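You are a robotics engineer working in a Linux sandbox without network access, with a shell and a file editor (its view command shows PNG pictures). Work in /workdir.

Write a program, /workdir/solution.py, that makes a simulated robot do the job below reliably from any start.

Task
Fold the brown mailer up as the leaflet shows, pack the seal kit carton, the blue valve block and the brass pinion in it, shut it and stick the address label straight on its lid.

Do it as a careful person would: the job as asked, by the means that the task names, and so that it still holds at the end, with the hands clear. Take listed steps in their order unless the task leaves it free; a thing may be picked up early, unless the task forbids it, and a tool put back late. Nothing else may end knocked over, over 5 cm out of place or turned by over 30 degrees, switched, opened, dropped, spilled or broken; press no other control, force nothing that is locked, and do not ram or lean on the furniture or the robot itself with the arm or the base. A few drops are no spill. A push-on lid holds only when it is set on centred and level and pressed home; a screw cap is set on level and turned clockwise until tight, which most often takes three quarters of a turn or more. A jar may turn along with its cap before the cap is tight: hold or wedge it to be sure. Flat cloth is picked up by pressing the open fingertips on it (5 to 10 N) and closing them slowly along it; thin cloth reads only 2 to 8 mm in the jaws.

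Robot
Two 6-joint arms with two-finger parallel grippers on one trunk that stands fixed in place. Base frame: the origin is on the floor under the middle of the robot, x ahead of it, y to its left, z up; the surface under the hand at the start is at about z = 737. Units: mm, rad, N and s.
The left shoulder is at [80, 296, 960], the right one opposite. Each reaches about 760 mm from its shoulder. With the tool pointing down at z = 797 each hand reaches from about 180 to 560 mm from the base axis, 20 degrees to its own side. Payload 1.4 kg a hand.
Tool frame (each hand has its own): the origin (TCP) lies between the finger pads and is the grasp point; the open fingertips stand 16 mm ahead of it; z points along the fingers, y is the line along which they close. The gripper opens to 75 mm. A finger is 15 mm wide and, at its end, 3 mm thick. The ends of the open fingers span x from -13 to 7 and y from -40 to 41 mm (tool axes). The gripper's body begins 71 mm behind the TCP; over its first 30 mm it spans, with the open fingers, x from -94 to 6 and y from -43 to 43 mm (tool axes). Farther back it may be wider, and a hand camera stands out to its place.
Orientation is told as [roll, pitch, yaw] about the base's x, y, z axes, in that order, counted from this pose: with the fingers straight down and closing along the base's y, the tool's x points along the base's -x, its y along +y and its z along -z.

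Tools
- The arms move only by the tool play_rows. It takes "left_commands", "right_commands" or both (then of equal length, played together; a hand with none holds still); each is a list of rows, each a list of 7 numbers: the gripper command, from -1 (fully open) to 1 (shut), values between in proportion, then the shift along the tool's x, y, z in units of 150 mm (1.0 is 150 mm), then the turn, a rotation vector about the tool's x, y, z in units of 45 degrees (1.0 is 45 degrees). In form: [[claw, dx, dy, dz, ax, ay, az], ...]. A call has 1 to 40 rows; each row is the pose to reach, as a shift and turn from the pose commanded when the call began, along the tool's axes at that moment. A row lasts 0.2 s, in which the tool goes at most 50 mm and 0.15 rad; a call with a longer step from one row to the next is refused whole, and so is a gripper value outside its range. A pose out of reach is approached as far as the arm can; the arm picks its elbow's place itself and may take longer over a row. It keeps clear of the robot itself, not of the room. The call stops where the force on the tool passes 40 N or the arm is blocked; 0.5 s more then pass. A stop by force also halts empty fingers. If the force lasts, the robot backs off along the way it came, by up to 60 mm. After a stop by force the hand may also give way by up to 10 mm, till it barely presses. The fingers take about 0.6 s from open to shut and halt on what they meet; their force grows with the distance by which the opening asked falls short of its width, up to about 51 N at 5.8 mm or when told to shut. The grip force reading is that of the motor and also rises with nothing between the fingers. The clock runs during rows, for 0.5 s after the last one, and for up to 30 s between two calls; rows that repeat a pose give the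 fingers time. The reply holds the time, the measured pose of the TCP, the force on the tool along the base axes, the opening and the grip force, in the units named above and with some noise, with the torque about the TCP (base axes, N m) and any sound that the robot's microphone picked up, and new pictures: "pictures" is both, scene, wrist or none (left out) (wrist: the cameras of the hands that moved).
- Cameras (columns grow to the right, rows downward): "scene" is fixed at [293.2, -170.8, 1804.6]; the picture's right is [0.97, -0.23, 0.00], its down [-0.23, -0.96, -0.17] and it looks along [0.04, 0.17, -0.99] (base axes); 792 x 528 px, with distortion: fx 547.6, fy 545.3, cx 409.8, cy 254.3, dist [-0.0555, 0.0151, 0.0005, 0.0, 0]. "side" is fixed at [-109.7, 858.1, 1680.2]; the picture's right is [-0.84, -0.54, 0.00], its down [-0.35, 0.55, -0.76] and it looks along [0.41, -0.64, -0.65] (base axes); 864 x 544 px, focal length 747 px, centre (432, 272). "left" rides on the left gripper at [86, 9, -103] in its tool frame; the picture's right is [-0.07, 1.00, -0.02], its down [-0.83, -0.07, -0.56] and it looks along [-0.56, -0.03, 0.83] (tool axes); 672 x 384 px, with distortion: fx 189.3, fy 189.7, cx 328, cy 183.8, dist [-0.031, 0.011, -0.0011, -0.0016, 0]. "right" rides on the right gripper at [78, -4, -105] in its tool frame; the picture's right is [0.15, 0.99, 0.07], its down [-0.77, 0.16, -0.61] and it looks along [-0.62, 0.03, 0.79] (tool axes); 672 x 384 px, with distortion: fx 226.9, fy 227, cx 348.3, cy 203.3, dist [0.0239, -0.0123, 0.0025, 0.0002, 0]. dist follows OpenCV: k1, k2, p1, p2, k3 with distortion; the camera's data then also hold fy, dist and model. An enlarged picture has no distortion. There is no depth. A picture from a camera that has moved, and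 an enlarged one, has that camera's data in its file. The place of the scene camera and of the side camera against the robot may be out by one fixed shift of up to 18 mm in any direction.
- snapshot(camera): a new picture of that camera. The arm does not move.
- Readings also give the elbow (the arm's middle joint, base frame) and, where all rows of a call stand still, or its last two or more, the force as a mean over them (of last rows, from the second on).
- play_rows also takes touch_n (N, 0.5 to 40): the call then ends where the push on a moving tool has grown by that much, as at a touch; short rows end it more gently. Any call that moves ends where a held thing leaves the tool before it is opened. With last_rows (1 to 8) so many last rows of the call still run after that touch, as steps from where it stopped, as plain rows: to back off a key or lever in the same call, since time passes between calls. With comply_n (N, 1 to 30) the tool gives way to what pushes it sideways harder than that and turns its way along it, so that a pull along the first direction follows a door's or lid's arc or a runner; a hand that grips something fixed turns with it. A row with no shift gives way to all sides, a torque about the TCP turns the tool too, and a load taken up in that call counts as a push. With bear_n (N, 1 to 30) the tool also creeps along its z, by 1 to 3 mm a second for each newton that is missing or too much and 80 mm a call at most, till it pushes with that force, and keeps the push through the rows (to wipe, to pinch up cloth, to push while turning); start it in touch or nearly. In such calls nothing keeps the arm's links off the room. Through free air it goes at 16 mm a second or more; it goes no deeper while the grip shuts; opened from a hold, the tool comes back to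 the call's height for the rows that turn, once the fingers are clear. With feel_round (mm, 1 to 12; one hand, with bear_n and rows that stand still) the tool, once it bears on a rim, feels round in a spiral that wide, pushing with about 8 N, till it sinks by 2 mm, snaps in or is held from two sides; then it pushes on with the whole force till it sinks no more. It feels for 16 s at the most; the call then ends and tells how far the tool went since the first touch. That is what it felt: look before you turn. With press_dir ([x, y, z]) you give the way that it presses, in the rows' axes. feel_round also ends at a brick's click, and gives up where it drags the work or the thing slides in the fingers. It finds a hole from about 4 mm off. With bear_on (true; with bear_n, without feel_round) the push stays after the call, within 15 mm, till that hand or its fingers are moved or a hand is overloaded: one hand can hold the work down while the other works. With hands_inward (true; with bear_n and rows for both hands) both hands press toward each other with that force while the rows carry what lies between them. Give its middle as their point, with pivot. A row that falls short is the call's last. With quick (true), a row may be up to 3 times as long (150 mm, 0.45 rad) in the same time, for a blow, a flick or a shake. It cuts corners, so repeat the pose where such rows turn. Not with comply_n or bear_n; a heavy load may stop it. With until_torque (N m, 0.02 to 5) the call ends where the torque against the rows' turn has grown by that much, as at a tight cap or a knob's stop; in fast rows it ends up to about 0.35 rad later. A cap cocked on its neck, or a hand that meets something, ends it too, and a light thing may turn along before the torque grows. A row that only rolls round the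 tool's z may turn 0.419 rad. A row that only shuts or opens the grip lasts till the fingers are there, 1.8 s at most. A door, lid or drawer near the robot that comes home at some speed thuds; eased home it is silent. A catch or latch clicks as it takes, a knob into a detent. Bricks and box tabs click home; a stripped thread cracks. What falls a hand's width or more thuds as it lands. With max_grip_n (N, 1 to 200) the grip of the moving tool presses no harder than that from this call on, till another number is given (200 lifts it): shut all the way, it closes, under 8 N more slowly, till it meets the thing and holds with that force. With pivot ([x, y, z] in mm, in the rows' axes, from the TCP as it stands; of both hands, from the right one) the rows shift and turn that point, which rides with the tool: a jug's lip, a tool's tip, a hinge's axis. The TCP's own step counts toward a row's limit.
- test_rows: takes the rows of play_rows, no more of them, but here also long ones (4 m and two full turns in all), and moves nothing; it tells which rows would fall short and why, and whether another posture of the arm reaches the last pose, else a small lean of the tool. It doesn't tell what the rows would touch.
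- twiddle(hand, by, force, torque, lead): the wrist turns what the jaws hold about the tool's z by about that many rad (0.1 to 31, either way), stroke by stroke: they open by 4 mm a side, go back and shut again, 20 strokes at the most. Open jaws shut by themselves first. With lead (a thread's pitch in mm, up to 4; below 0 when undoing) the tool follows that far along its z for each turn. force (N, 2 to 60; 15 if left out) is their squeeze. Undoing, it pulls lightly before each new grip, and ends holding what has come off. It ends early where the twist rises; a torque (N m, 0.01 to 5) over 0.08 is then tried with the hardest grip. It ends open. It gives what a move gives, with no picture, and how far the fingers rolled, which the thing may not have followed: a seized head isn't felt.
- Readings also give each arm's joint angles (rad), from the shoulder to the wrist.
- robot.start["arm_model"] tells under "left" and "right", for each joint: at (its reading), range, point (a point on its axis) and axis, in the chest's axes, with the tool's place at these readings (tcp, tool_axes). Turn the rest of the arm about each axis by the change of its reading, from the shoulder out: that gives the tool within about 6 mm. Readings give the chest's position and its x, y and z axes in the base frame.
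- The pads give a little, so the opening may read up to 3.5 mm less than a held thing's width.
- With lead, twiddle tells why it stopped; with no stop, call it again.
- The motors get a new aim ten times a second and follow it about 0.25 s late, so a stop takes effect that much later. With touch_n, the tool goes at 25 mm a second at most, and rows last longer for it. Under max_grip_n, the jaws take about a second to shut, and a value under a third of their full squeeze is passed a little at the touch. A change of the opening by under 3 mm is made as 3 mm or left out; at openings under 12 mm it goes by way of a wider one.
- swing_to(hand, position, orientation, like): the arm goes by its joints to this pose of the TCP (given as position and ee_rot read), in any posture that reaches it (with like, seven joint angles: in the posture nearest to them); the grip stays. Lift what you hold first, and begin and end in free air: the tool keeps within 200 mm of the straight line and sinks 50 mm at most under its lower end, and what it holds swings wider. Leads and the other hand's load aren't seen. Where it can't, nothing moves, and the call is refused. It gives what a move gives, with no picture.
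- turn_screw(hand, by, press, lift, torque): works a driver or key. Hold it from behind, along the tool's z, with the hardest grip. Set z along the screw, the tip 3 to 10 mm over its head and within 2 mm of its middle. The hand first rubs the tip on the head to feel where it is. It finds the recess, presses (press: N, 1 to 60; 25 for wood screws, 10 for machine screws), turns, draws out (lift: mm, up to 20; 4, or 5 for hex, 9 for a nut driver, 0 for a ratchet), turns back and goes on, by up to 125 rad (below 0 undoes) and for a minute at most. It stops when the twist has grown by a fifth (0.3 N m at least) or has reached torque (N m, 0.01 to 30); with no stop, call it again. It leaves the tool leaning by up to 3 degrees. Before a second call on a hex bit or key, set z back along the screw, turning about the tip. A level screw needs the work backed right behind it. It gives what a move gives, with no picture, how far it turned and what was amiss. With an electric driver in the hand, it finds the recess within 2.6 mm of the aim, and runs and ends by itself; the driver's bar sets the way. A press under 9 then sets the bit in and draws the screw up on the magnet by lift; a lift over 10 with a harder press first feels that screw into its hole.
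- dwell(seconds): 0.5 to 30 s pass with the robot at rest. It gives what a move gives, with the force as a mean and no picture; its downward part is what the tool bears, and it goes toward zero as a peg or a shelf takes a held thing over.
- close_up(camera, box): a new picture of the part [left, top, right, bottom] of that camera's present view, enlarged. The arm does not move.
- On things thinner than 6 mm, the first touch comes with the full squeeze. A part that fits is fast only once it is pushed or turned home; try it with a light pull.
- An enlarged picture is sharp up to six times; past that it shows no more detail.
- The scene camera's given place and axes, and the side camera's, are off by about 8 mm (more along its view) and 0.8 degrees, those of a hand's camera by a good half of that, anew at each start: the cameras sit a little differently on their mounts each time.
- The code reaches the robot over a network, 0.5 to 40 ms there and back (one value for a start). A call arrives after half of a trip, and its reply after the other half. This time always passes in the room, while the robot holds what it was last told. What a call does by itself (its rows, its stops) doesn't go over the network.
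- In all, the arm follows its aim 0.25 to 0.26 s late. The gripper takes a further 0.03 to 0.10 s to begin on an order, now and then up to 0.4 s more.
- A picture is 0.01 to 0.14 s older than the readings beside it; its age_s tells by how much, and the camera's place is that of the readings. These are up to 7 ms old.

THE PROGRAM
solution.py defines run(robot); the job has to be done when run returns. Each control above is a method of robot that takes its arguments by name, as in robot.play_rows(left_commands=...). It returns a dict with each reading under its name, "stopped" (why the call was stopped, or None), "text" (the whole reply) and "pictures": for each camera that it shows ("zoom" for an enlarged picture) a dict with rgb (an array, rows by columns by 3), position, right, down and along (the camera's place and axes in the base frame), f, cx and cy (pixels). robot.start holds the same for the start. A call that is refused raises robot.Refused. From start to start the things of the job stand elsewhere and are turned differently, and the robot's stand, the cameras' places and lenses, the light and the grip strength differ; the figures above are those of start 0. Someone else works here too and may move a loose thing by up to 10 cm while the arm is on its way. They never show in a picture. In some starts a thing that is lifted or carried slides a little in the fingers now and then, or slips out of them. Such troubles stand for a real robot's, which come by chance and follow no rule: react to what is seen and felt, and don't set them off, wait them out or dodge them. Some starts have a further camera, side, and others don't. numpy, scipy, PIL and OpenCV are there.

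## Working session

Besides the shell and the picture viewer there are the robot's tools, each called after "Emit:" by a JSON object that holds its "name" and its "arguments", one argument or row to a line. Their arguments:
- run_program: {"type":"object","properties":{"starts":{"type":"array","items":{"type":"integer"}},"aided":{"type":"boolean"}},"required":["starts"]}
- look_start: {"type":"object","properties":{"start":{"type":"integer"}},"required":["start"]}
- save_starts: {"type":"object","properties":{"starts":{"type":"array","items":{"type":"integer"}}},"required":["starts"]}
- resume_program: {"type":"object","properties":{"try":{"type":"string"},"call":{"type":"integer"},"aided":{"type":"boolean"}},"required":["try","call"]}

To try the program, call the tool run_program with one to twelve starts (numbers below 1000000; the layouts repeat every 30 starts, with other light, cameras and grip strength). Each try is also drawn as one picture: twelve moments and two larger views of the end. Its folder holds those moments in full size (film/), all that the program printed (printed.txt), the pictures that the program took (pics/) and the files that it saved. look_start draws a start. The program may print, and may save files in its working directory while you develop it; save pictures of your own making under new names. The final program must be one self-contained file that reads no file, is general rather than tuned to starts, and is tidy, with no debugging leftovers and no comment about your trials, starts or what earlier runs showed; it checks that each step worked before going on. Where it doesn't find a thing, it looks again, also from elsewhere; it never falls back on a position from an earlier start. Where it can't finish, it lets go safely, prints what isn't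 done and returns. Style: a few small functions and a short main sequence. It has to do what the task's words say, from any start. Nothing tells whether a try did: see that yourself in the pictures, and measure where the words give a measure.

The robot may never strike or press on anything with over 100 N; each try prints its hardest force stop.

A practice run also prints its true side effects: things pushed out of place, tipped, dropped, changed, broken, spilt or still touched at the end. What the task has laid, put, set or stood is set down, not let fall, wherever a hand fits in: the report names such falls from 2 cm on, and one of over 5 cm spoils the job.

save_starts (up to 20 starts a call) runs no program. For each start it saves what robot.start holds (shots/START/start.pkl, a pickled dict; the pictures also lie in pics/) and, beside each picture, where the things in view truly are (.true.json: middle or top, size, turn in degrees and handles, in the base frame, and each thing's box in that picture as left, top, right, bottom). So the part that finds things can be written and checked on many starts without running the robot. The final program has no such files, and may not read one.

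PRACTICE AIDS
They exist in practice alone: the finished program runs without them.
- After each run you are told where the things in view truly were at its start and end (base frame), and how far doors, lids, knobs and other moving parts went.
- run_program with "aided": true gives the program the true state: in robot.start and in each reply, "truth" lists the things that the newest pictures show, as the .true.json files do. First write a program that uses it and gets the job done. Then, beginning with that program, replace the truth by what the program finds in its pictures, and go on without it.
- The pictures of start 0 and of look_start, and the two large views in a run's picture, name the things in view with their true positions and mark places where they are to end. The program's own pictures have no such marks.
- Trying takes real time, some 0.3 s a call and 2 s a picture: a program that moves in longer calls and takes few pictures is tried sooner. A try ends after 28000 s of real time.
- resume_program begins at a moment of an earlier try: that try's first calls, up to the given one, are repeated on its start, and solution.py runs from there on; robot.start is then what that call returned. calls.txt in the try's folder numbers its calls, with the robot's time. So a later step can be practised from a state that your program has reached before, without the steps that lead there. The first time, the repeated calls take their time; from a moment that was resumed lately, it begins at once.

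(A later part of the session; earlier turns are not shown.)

View /workdir/pics/m0.png

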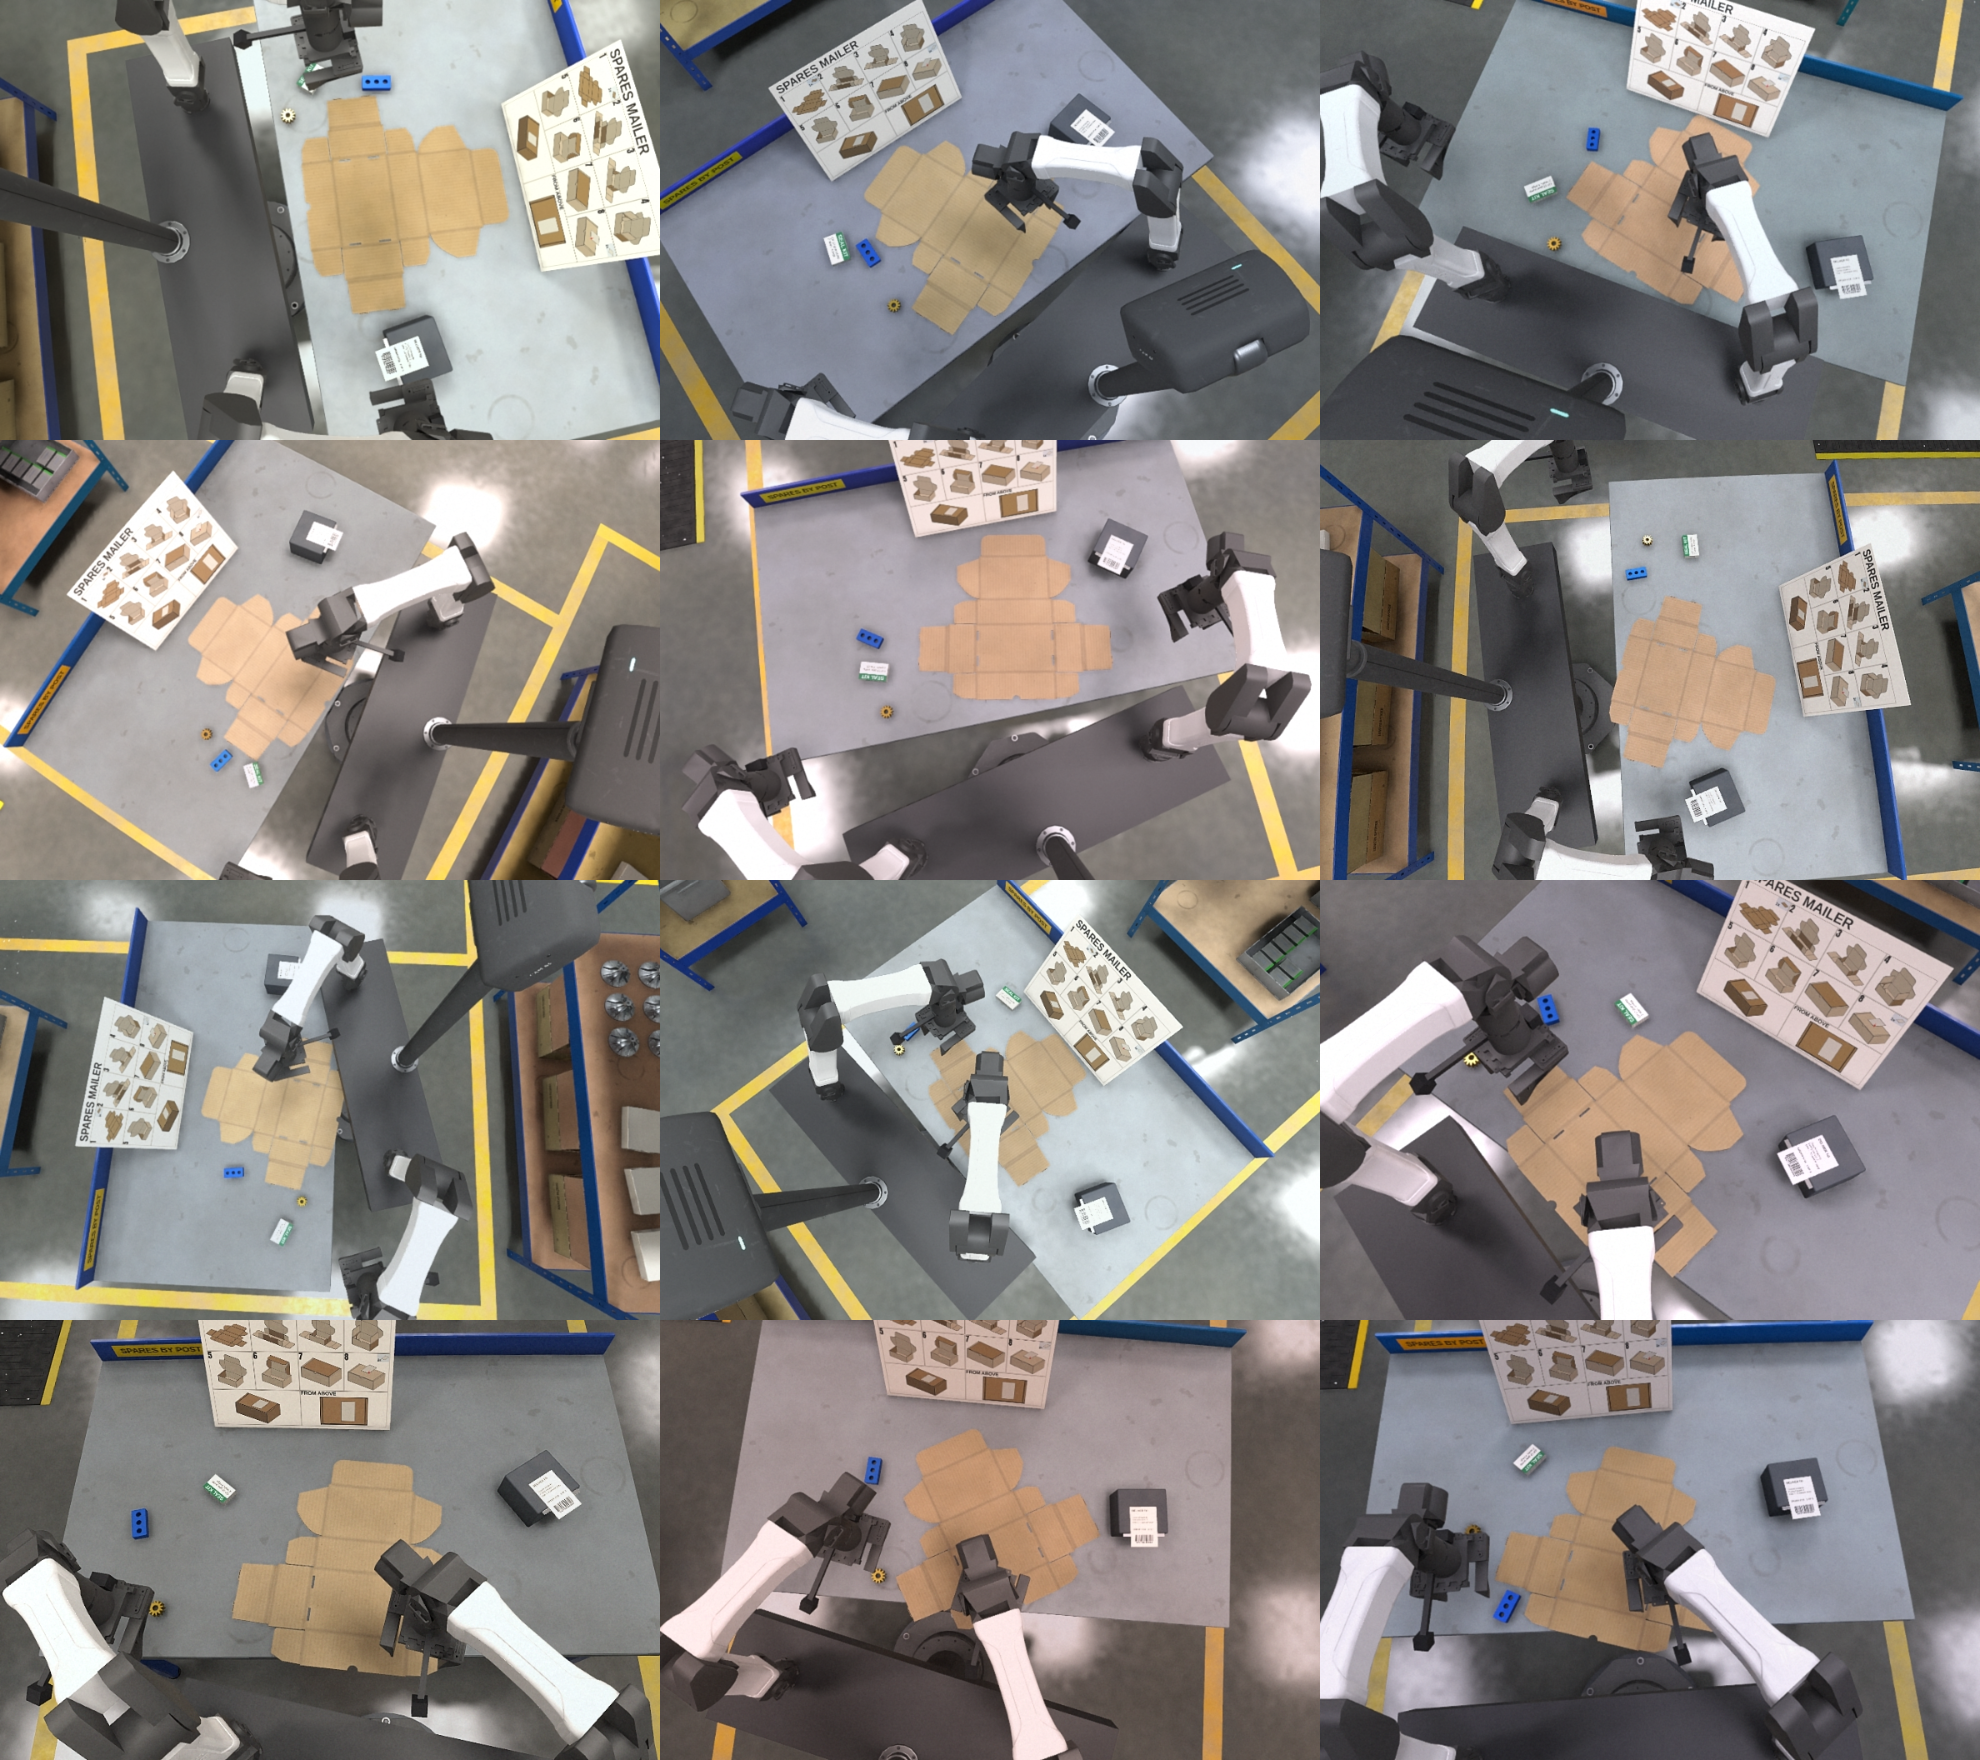

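View /workdir/pics/m1.png

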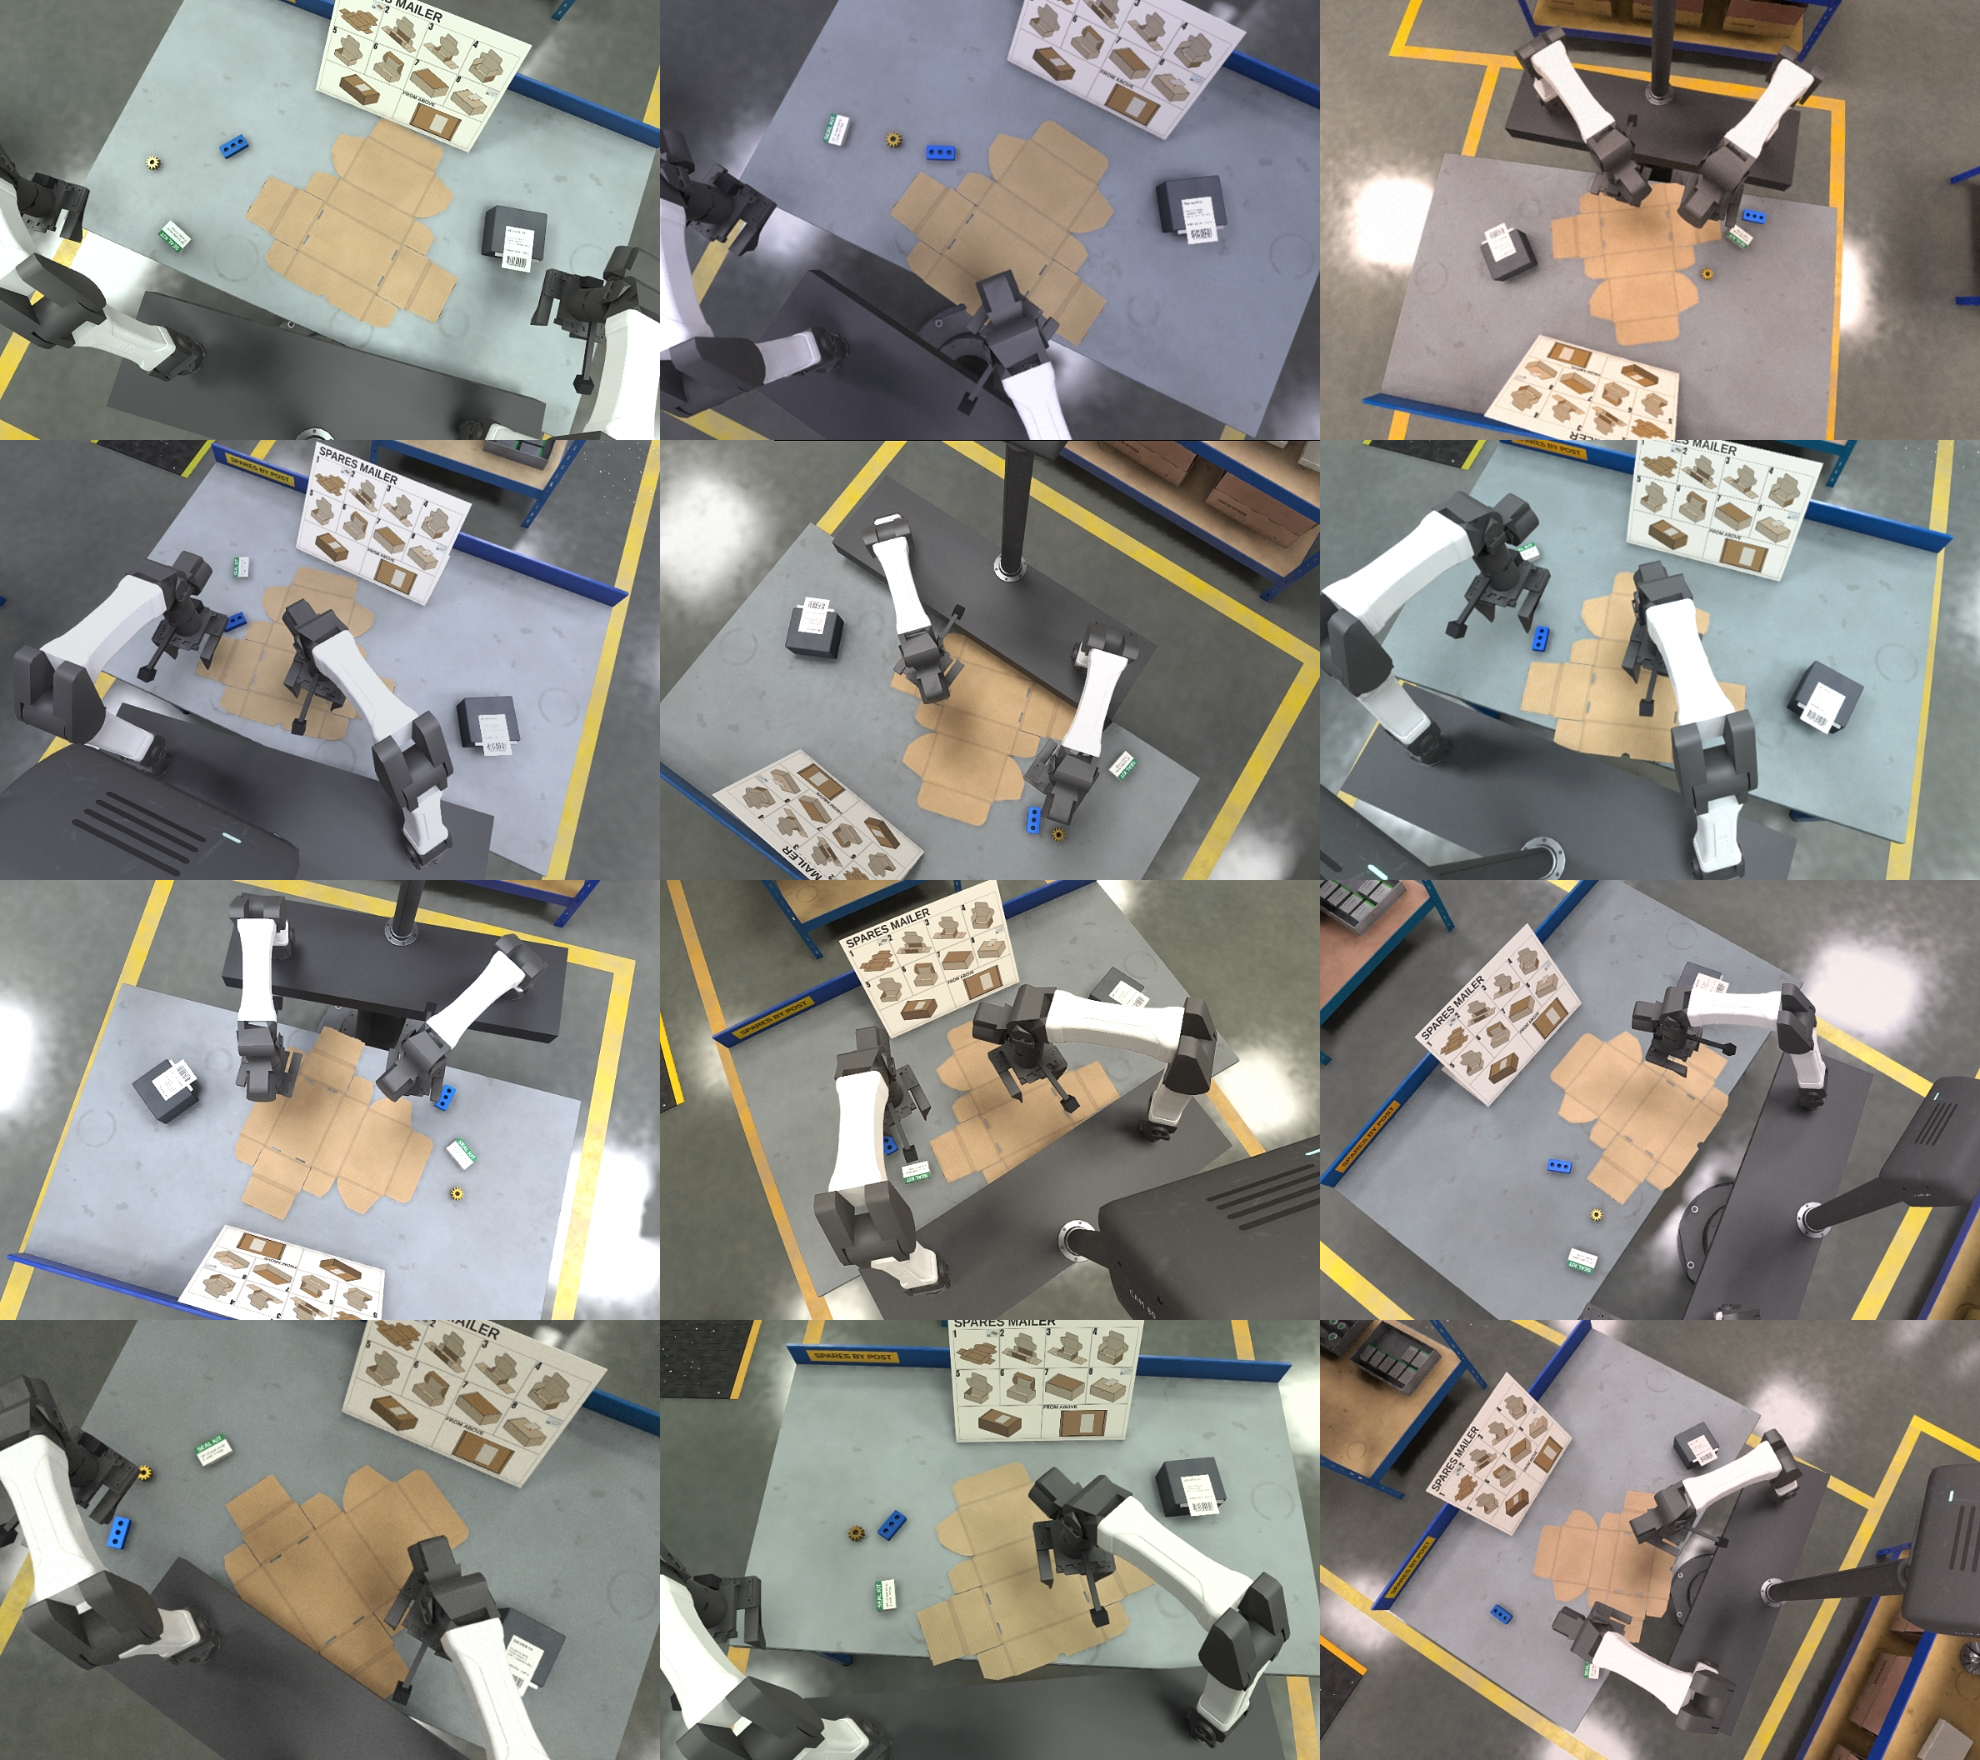

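```bash
cd /workdir; cat > solution.py <<'E'
import json
def run(robot):
    print(json.dumps(robot.start.get('truth')))
    print([a for a in dir(robot) if not a.startswith('_')])
    for cam,box in [('scene',[580,40,792,190]),('scene',[600,170,792,330]),('side',[130,40,360,200]),('side',[150,120,360,280]),('side',[150,100,294,190]),('side',[230,60,374,150]),('side',[180,140,324,230]),('scene',[420,360,570,470]),('scene',[340,100,640,390]),('side',[270,280,480,420]),('side',[520,0,690,130]),('side',[300,120,510,300])]:
        r=robot.close_up(camera=cam,box=box)
        print(r['text'], {k:(v if k!='rgb' else v.shape) for k,v in r['pictures']['zoom'].items()})
    print(r.keys())
E
```

```text
(no output)
```

Emit:
{"name": "run_program", "arguments": {
  "starts": [0],
  "aided": true
}}

```text
start 0: the program ran to its end; ended at 0 s after 12 calls; force stops 0; side effects: none; picture: runs/003_start0/film.png
truly, at the start (base frame, mm): brown mailer middle [382.0, 15.0, 739.0], turned -96.0 degrees; seal kit carton middle [328.0, 345.0, 746.0], turned 45.0 degrees; brown mailer inside top [386.0, 15.0, 740.0], turned -96.0 degrees; blue valve block middle [481.0, 296.0, 745.0], turned -13.0 degrees; brass pinion middle [250.0, 260.0, 745.0], turned 61.0 degrees; address label middle [371.0, -345.0, 812.0], turned -84.0 degrees; label feeder middle [406.0, -342.0, 775.0], turned -84.0 degrees; brown mailer left front ear middle [297.0, 161.0, 739.0], turned to -0.0 degrees (shut 90.0, open 0.0); brown mailer left inner wall middle [408.0, 238.0, 739.0], turned to 0.0 degrees (shut 90.0, open 0.0); brown mailer left wall top middle [403.0, 199.0, 739.0], turned to 0.0 degrees (shut 90.0, open 0.0); brown mailer left outer wall middle [399.0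, 160.0, 739.0], turned to 0.0 degrees (shut 90.0, open 0.0); brown mailer right inner wall middle [357.0, -207.0, 739.0], turned to 0.0 degrees (shut 90.0, open 0.0); brown mailer right wall top middle [362.0, -168.0, 739.0], turned to 0.0 degrees (shut 90.0, open 0.0); brown mailer front wall middle [280.0, 27.0, 739.0], turned to 0.0 degrees (shut 90.0, open 0.0); brown mailer left back ear middle [499.0, 138.0, 739.0], turned to 0.0 degrees (shut 90.0, open 0.0); brown mailer right outer wall middle [366.0, -129.0, 739.0], turned to -0.0 degrees (shut 90.0, open 0.0)
truly, at the end (base frame, mm): brown mailer middle [382.0, 15.0, 739.0], turned -96.0 degrees; seal kit carton middle [328.0, 345.0, 746.0], turned 45.0 degrees; brown mailer inside top [386.0, 15.0, 740.0], turned -96.0 degrees; blue valve block middle [481.0, 296.0, 745.0], turned -13.0 degrees; brass pinion middle [250.0, 260.0, 745.0], turned 61.0 degrees; address label middle [371.0, -345.0, 812.0], turned -84.0 degrees; label feeder middle [406.0, -342.0, 775.0], turned -84.0 degrees; brown mailer left front ear middle [297.0, 161.0, 739.0], turned to -0.0 degrees (shut 90.0, open 0.0); brown mailer left inner wall middle [408.0, 238.0, 739.0], turned to 0.0 degrees (shut 90.0, open 0.0); brown mailer left wall top middle [403.0, 199.0, 739.0], turned to 0.0 degrees (shut 90.0, open 0.0); brown mailer left outer wall middle [399.0, 160.0, 739.0], turned to 0.0 degrees (shut 90.0, open 0.0); brown mailer right inner wall middle [357.0, -207.0, 739.0], turned to 0.0 degrees (shut 90.0, open 0.0); brown mailer right wall top middle [362.0, -168.0, 739.0], turned to 0.0 degrees (shut 90.0, open 0.0); brown mailer front wall middle [280.0, 27.0, 739.0], turned to 0.0 degrees (shut 90.0, open 0.0);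 brown mailer left back ear middle [499.0, 138.0, 739.0], turned to 0.0 degrees (shut 90.0, open 0.0); brown mailer right outer wall middle [366.0, -129.0, 739.0], turned to -0.0 degrees (shut 90.0, open 0.0)
truly, parts that move: brown mailer left front ear turns from 90 (shut) to 0 (open) degrees: -0 at the start, -0 to -0 on the way, -0 at the end; brown mailer left inner wall turns from 90 (shut) to 0 (open) degrees: 0 at the start, 0 to 0 on the way, 0 at the end; brown mailer left wall top turns from 90 (shut) to 0 (open) degrees: 0 at the start, 0 to 0 on the way, 0 at the end; brown mailer left outer wall turns from 90 (shut) to 0 (open) degrees: 0 at the start, 0 to 0 on the way, 0 at the end; brown mailer right inner wall turns from 90 (shut) to 0 (open) degrees: 0 at the start, 0 to 0 on the way, 0 at the end; brown mailer right wall top turns from 90 (shut) to 0 (open) degrees: 0 at the start, 0 to 0 on the way, 0 at the end; brown mailer front wall turns from 90 (shut) to 0 (open) degrees: 0 at the start, 0 to 0 on the way, 0 at the end; brown mailer left back ear turns from 90 (shut) to 0 (open) degrees: 0 at the start, 0 to 0 on the way, 0 at the end
nd cy of its own {'position': array([-109.7,  858.1, 1680.2]), 'right': array([-0.8416, -0.54  ,  0.    ]), 'down': array([-0.3519,  0.5484, -0.7586]), 'along': array([ 0.4097, -0.6385, -0.6516]), 'f': 4483.9, 'cx': 1692.0, 'cy': 1034.0, 'age_s': 0.053, 'rgb': (544, 864, 3)}
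6.00 times; it has an f, cx and cy of its own {'position': array([-109.7,  858.1, 1680.2]), 'right': array([-0.8416, -0.54  ,  0.    ]), 'down': array([-0.3519,  0.5484, -0.7586]), 'along': array([ 0.4097, -0.6385, -0.6516]), 'f': 4483.9, 'cx': 1212.0, 'cy': 1274.0, 'age_s': 0.083, 'rgb': (544, 864, 3)}
6.00 times; it has an f, cx and cy of its own {'position': array([-109.7,  858.1, 1680.2]), 'right': array([-0.8416, -0.54  ,  0.    ]), 'down': array([-0.3519,  0.5484, -0.7586]), 'along': array([ 0.4097, -0.6385, -0.6516]), 'f': 4483.9, 'cx': 1512.0, 'cy': 794.0, 'age_s': 0.047, 'rgb': (544, 864, 3)}
4.64 times; it has an f, cx and cy of its own {'position': array([ 293.2, -170.8, 1804.6]), 'right': array([ 0.9722, -0.2341,  0.    ]), 'down': array([-0.2306, -0.9579, -0.1707]), 'along': array([ 0.04  ,  0.166 , -0.9853]), 'f': 2540.4, 'cx': -4.1, 'cy': -493.4, 'age_s': 0.075, 'rgb': (524, 792, 3)}
1.77 times; it has an f, cx and cy of its own {'position': array([ 293.2, -170.8, 1804.6]), 'right': array([ 0.9722, -0.2341,  0.    ]), 'down': array([-0.2306, -0.9579, -0.1707]), 'along': array([ 0.04  ,  0.166 , -0.9853]), 'f': 971.7, 'cx': 251.1, 'cy': 278.9, 'age_s': 0.038, 'rgb': (524, 792, 3)}
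3.89 times; it has an f, cx and cy of its own {'position': array([-109.7,  858.1, 1680.2]), 'right': array([-0.8416, -0.54  ,  0.    ]), 'down': array([-0.3519,  0.5484, -0.7586]), 'along': array([ 0.4097, -0.6385, -0.6516]), 'f': 2903.8, 'cx': 653.5, 'cy': -31.1, 'age_s': 0.06, 'rgb': (544, 864, 3)}
4.18 times; it has an f, cx and cy of its own {'position': array([-109.7,  858.1, 1680.2]), 'right': array([-0.8416, -0.54  ,  0.    ]), 'down': array([-0.3519,  0.5484, -0.7586]), 'along': array([ 0.4097, -0.6385, -0.6516]), 'f': 3127.2, 'cx': -291.9, 'cy': 1138.2, 'age_s': 0.08, 'rgb': (544, 864, 3)}
3.02 times; it has an f, cx and cy of its own {'position': array([-109.7,  858.1, 1680.2]), 'right': array([-0.8416, -0.54  ,  0.    ]), 'down': array([-0.3519,  0.5484, -0.7586]), 'along': array([ 0.4097, -0.6385, -0.6516]), 'f': 2258.5, 'cx': 513.6, 'cy': 459.4, 'age_s': 0.043, 'rgb': (544, 864, 3)}
dict_keys(['stopped', 'text', '3.02 times; it has an f, cx and cy of its own', 'truth', 'pictures'])
```

```bash
cd /workdir; ls -R runs | head -60; cat runs/003_start0/calls.txt | head
```

```text
runs:
003_start0

runs/003_start0:
calls.txt
film
film.png
pics
printed.txt
solution.py

runs/003_start0/film:
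00_0s.png
01_0s.png
02_0s.png
03_0s.png
04_0s.png
05_0s.png
06_0s.png
07_0s.png
08_0s.png
09_0s.png
10_0s.png
11_0s.png

runs/003_start0/pics:
000_left.json
000_left.png
000_right.json
000_right.png
000_scene.json
000_scene.png
000_side.json
000_side.png
001_zoom.json
001_zoom.png
002_zoom.json
002_zoom.png
003_zoom.json
003_zoom.png
004_zoom.json
004_zoom.png
005_zoom.json
005_zoom.png
006_zoom.json
006_zoom.png
007_zoom.json
007_zoom.png
008_zoom.json
008_zoom.png
009_zoom.json
009_zoom.png
010_zoom.json
010_zoom.png
011_zoom.json
011_zoom.png
012_zoom.json
012_zoom.png
1 0.1 s close_up
2 0.1 s close_up
3 0.1 s close_up
4 0.1 s close_up
5 0.2 s close_up
6 0.2 s close_up
7 0.2 s close_up
8 0.2 s close_up
9 0.3 s close_up
10 0.3 s close_up
```

```bash
cd /workdir; cat > mont.py <<'E'
#!/usr/bin/env python3
import sys,cv2,numpy as np
def mont(files,out,cols,w=660,h=440):
    ims=[]
    for f in files:
        im=cv2.imread(f) if isinstance(f,str) else f
        s=min(w/im.shape[1],h/im.shape[0]); im=cv2.resize(im,None,fx=s,fy=s,interpolation=cv2.INTER_AREA if s<1 else cv2.INTER_CUBIC)
        c=np.zeros((h,w,3),np.uint8); c[:im.shape[0],:im.shape[1]]=im[:h,:w]
        if isinstance(f,str): cv2.putText(c,'/'.join(f.split('/')[-3::2]),(3,14),0,0.45,(0,255,255),1)
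        ims.append(c)
    while len(ims)%cols: ims.append(np.zeros((h,w,3),np.uint8))
    cv2.imwrite(out,np.vstack([np.hstack(ims[i:i+cols]) for i in range(0,len(ims),cols)]))
if __name__=='__main__':
    cols=int(sys.argv[1]); w=int(sys.argv[2]); mont(sys.argv[3:],'pics/m.png',cols,w,int(w*0.65))
E
chmod +x mont.py; P=runs/003_start0/pics; ./mont.py 2 860 $P/005_zoom.png $P/006_zoom.png $P/007_zoom.png $P/004_zoom.png $P/001_zoom.png $P/002_zoom.png
```

```text
(no output)
```

View /workdir/pics/m.png

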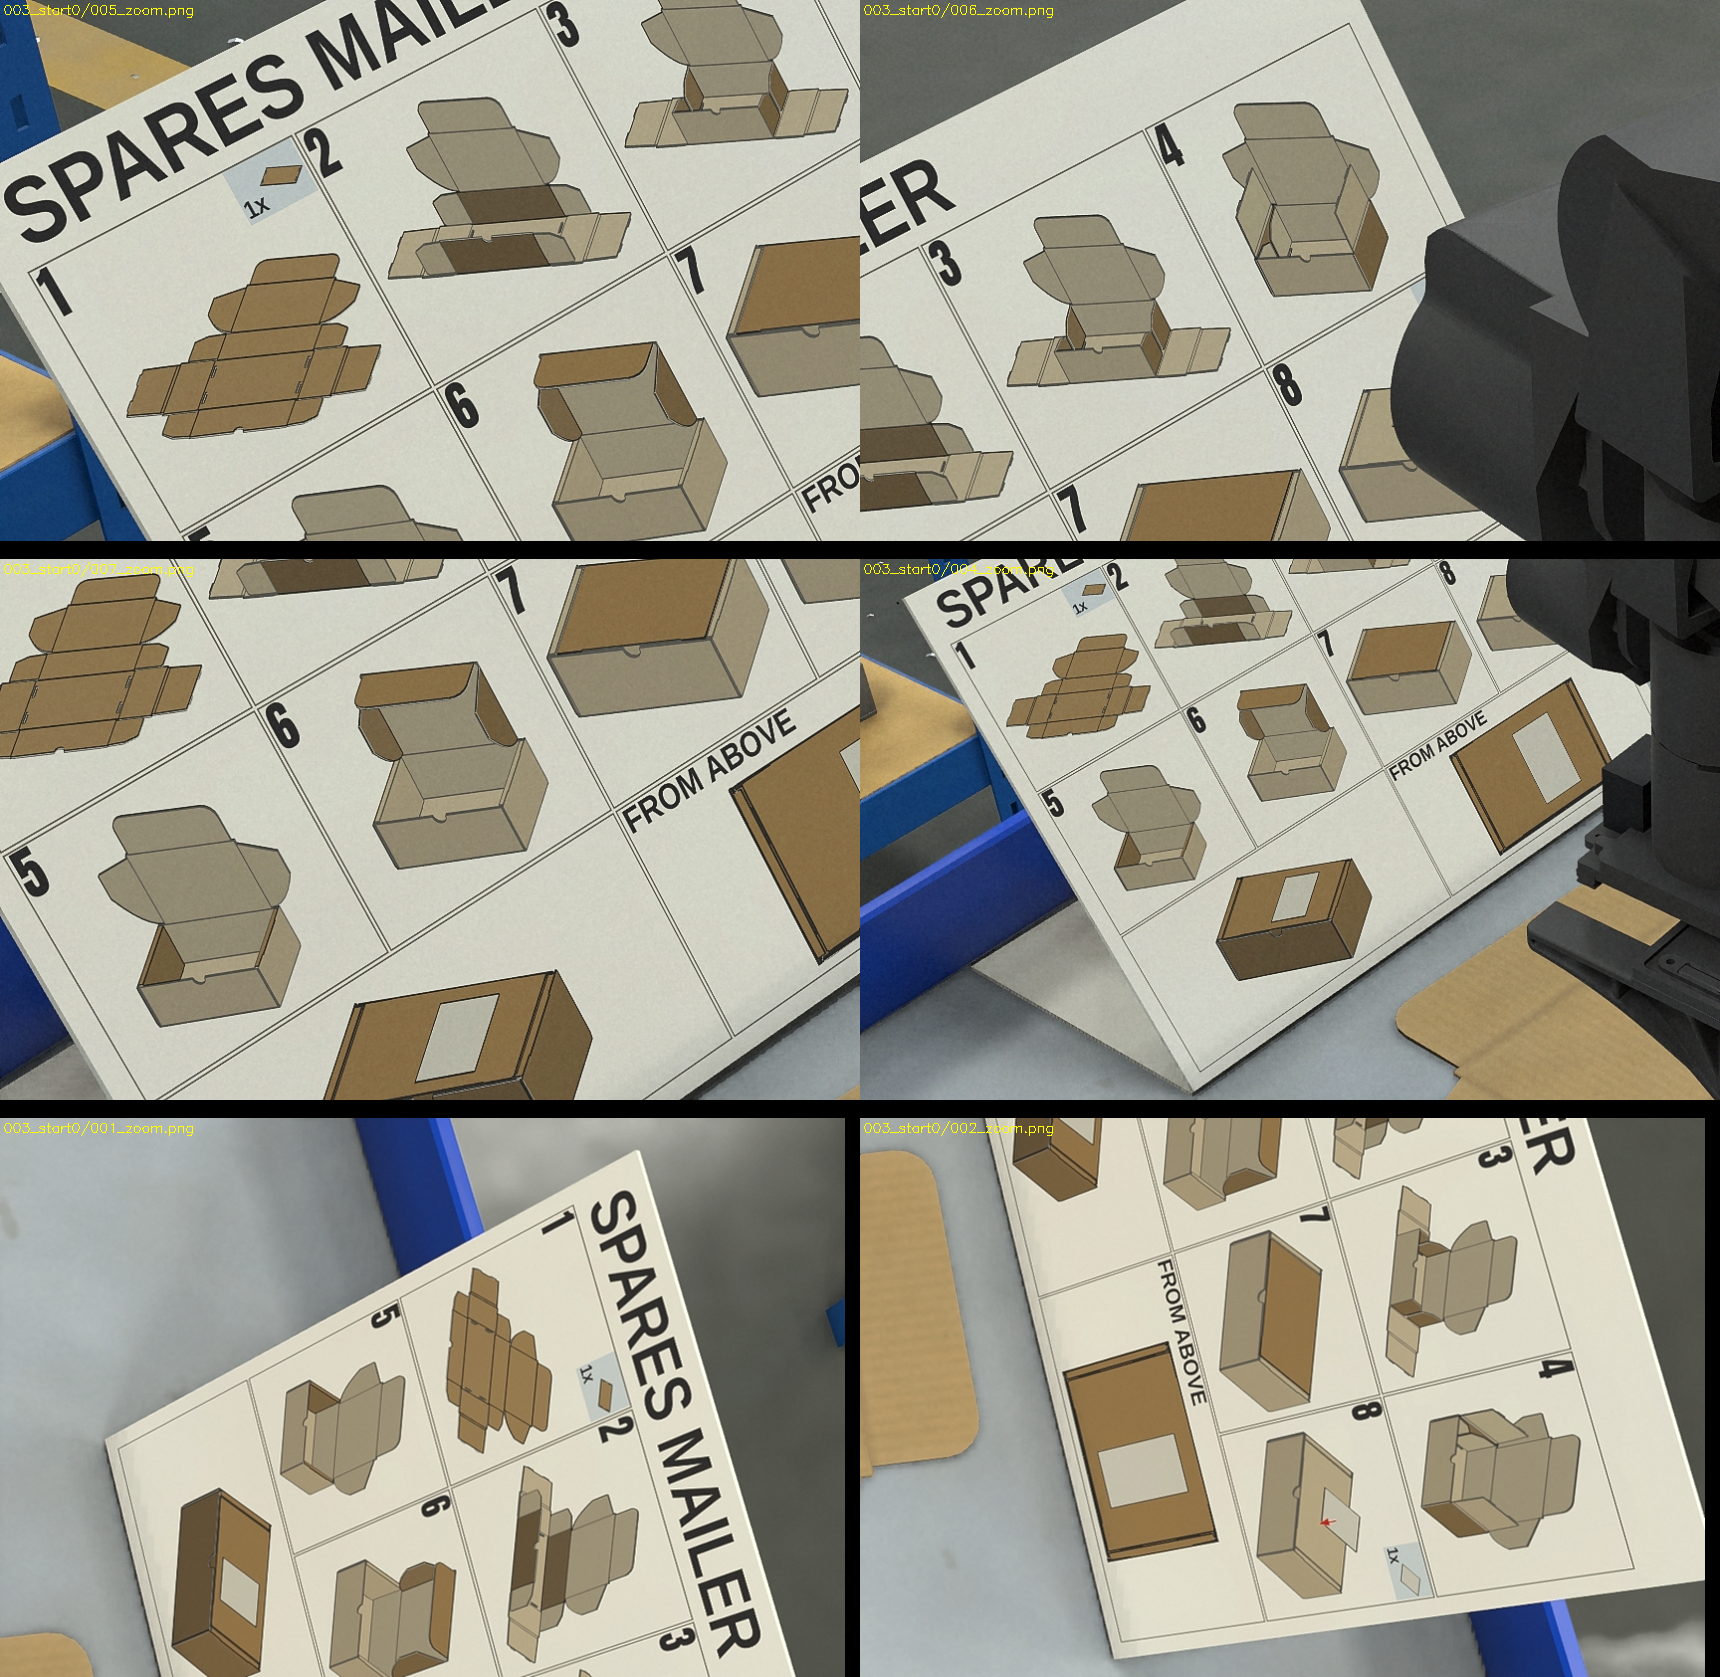

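```bash
cd /workdir; P=runs/003_start0/pics; ./mont.py 2 860 $P/008_zoom.png $P/009_zoom.png $P/010_zoom.png $P/011_zoom.png $P/012_zoom.png runs/003_start0/film/00_0s.png; python3 - <<'E'
import json,glob,numpy as np
from collections import defaultdict
D=defaultdict(lambda: defaultdict(list))
for f in glob.glob('shots/*/pics/*.true.json'):
    s=f.split('/')[1]
    th={}
    for g in glob.glob(f'shots/{s}/pics/*.true.json'):
        for t in json.load(open(g))['things']: th[t['name']]=t
    m=th['brown mailer']; a=np.radians(m['yaw']+90); R=np.array([[np.cos(a),-np.sin(a),0],[np.sin(a),np.cos(a),0],[0,0,1]])
    for t in json.load(open(f))['things']:
        if t['name'].startswith('brown mailer '):
            for k in ['centre','pivot','top']:
                if k in t: D[t['name']][k].append(R.T@(np.array(t[k])-m['centre']))
            if 'axis' in t: D[t['name']]['axis'].append(R.T@t['axis'])
            if 'handles' in t: D[t['name']]['h'].append(R.T@(np.array(t['handles'][0])-m['centre']))
            if 'shut_open' in t: D[t['name']]['so'].append(t['shut_open']+[t['now']])
for n in sorted(D):
    print(n,{k:np.round(np.mean(v,0),1).tolist() for k,v in D[n].items()},len(list(D[n].values())[0]))
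E
```

```text
brown mailer back wall {'centre': [103.2, 0.0, 0.0], 'pivot': [66.5, 0.1, 0.0], 'axis': [-0.0, -1.0, 0.0], 'so': [90.0, 0.0, 0.0]} 100
brown mailer front wall {'centre': [-102.8, 0.0, 0.0], 'pivot': [-66.4, -0.0, 0.0], 'axis': [0.0, 1.0, 0.0], 'so': [90.0, 0.0, 0.0]} 152
brown mailer inside {'top': [4.0, -0.0, 1.4]} 160
brown mailer left back ear {'centre': [101.6, 135.0, 0.0], 'pivot': [103.7, 104.8, 0.0], 'axis': [1.0, 0.0, 0.0], 'h': [97.8, 159.3, 0.0], 'so': [90.0, 0.0, 0.0]} 60
brown mailer left front ear {'centre': [-101.6, 135.1, 0.0], 'pivot': [-103.7, 104.9, 0.0], 'axis': [1.0, 0.0, 0.0], 'h': [-97.8, 159.3, 0.0], 'so': [90.0, 0.0, 0.0]} 112
brown mailer left inner wall {'centre': [0.2, 224.0, 0.0], 'pivot': [0.2, 188.0, 0.0], 'axis': [1.0, -0.0, 0.0], 'h': [0.1, 252.3, 0.0], 'so': [90.0, 0.0, 0.0]} 88
brown mailer left lid wing {'centre': [205.3, 124.1, 0.0], 'pivot': [203.0, 96.6, 0.0], 'axis': [1.0, -0.0, 0.0], 'h': [219.1, 152.5, 0.0], 'so': [90.0, 0.0, 0.0]} 24
brown mailer left outer wall {'centre': [0.1, 145.0, 0.0], 'pivot': [0.2, 108.3, 0.0], 'axis': [1.0, 0.0, 0.0], 'so': [90.0, 0.0, 0.0]} 140
brown mailer left wall top {'centre': [0.1, 184.9, 0.0], 'pivot': [0.1, 181.2, 0.0], 'axis': [1.0, -0.0, 0.0], 'so': [90.0, 0.0, 0.0]} 96
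brown mailer lid {'centre': [204.6, -0.0, 0.0], 'pivot': [139.4, -0.0, 0.0], 'axis': [-0.0, -1.0, 0.0], 'so': [90.0, 0.0, 0.0]} 28
brown mailer right back ear {'centre': [101.5, -135.1, 0.0], 'pivot': [103.7, -105.0, 0.0], 'axis': [-1.0, 0.0, 0.0], 'h': [97.7, -159.4, 0.0], 'so': [90.0, 0.0, 0.0]} 120
brown mailer right front ear {'centre': [-101.8, -135.0, 0.0], 'pivot': [-103.7, -104.9, 0.0], 'axis': [-1.0, 0.0, 0.0], 'h': [-97.9, -159.3, 0.0], 'so': [90.0, 0.0, 0.0]} 148
brown mailer right inner wall {'centre': [-0.1, -224.1, 0.0], 'pivot': [-0.1, -188.1, 0.0], 'axis': [-1.0, -0.0, 0.0], 'h': [-0.0, -252.4, 0.0], 'so': [90.0, 0.0, 0.0]} 132
brown mailer right lid wing {'centre': [205.2, -124.3, 0.0], 'pivot': [202.8, -96.9, 0.0], 'axis': [-1.0, -0.0, 0.0], 'h': [218.6, -153.0, 0.0], 'so': [90.0, 0.0, 0.0]} 40
brown mailer right outer wall {'centre': [-0.0, -145.0, 0.0], 'pivot': [-0.1, -108.3, 0.0], 'axis': [-1.0, 0.0, 0.0], 'so': [90.0, 0.0, 0.0]} 152
brown mailer right wall top {'centre': [-0.0, -184.8, 0.0], 'pivot': [0.0, -181.3, 0.0], 'axis': [-1.0, -0.0, 0.0], 'so': [90.0, 0.0, 0.0]} 140
brown mailer tuck flap {'centre': [301.8, -2.0, 0.0], 'pivot': [268.6, -1.5, 0.0], 'axis': [-0.0, -1.0, 0.0], 'h': [326.5, -1.5, 0.0], 'so': [90.0, 0.0, 0.0]} 4
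```

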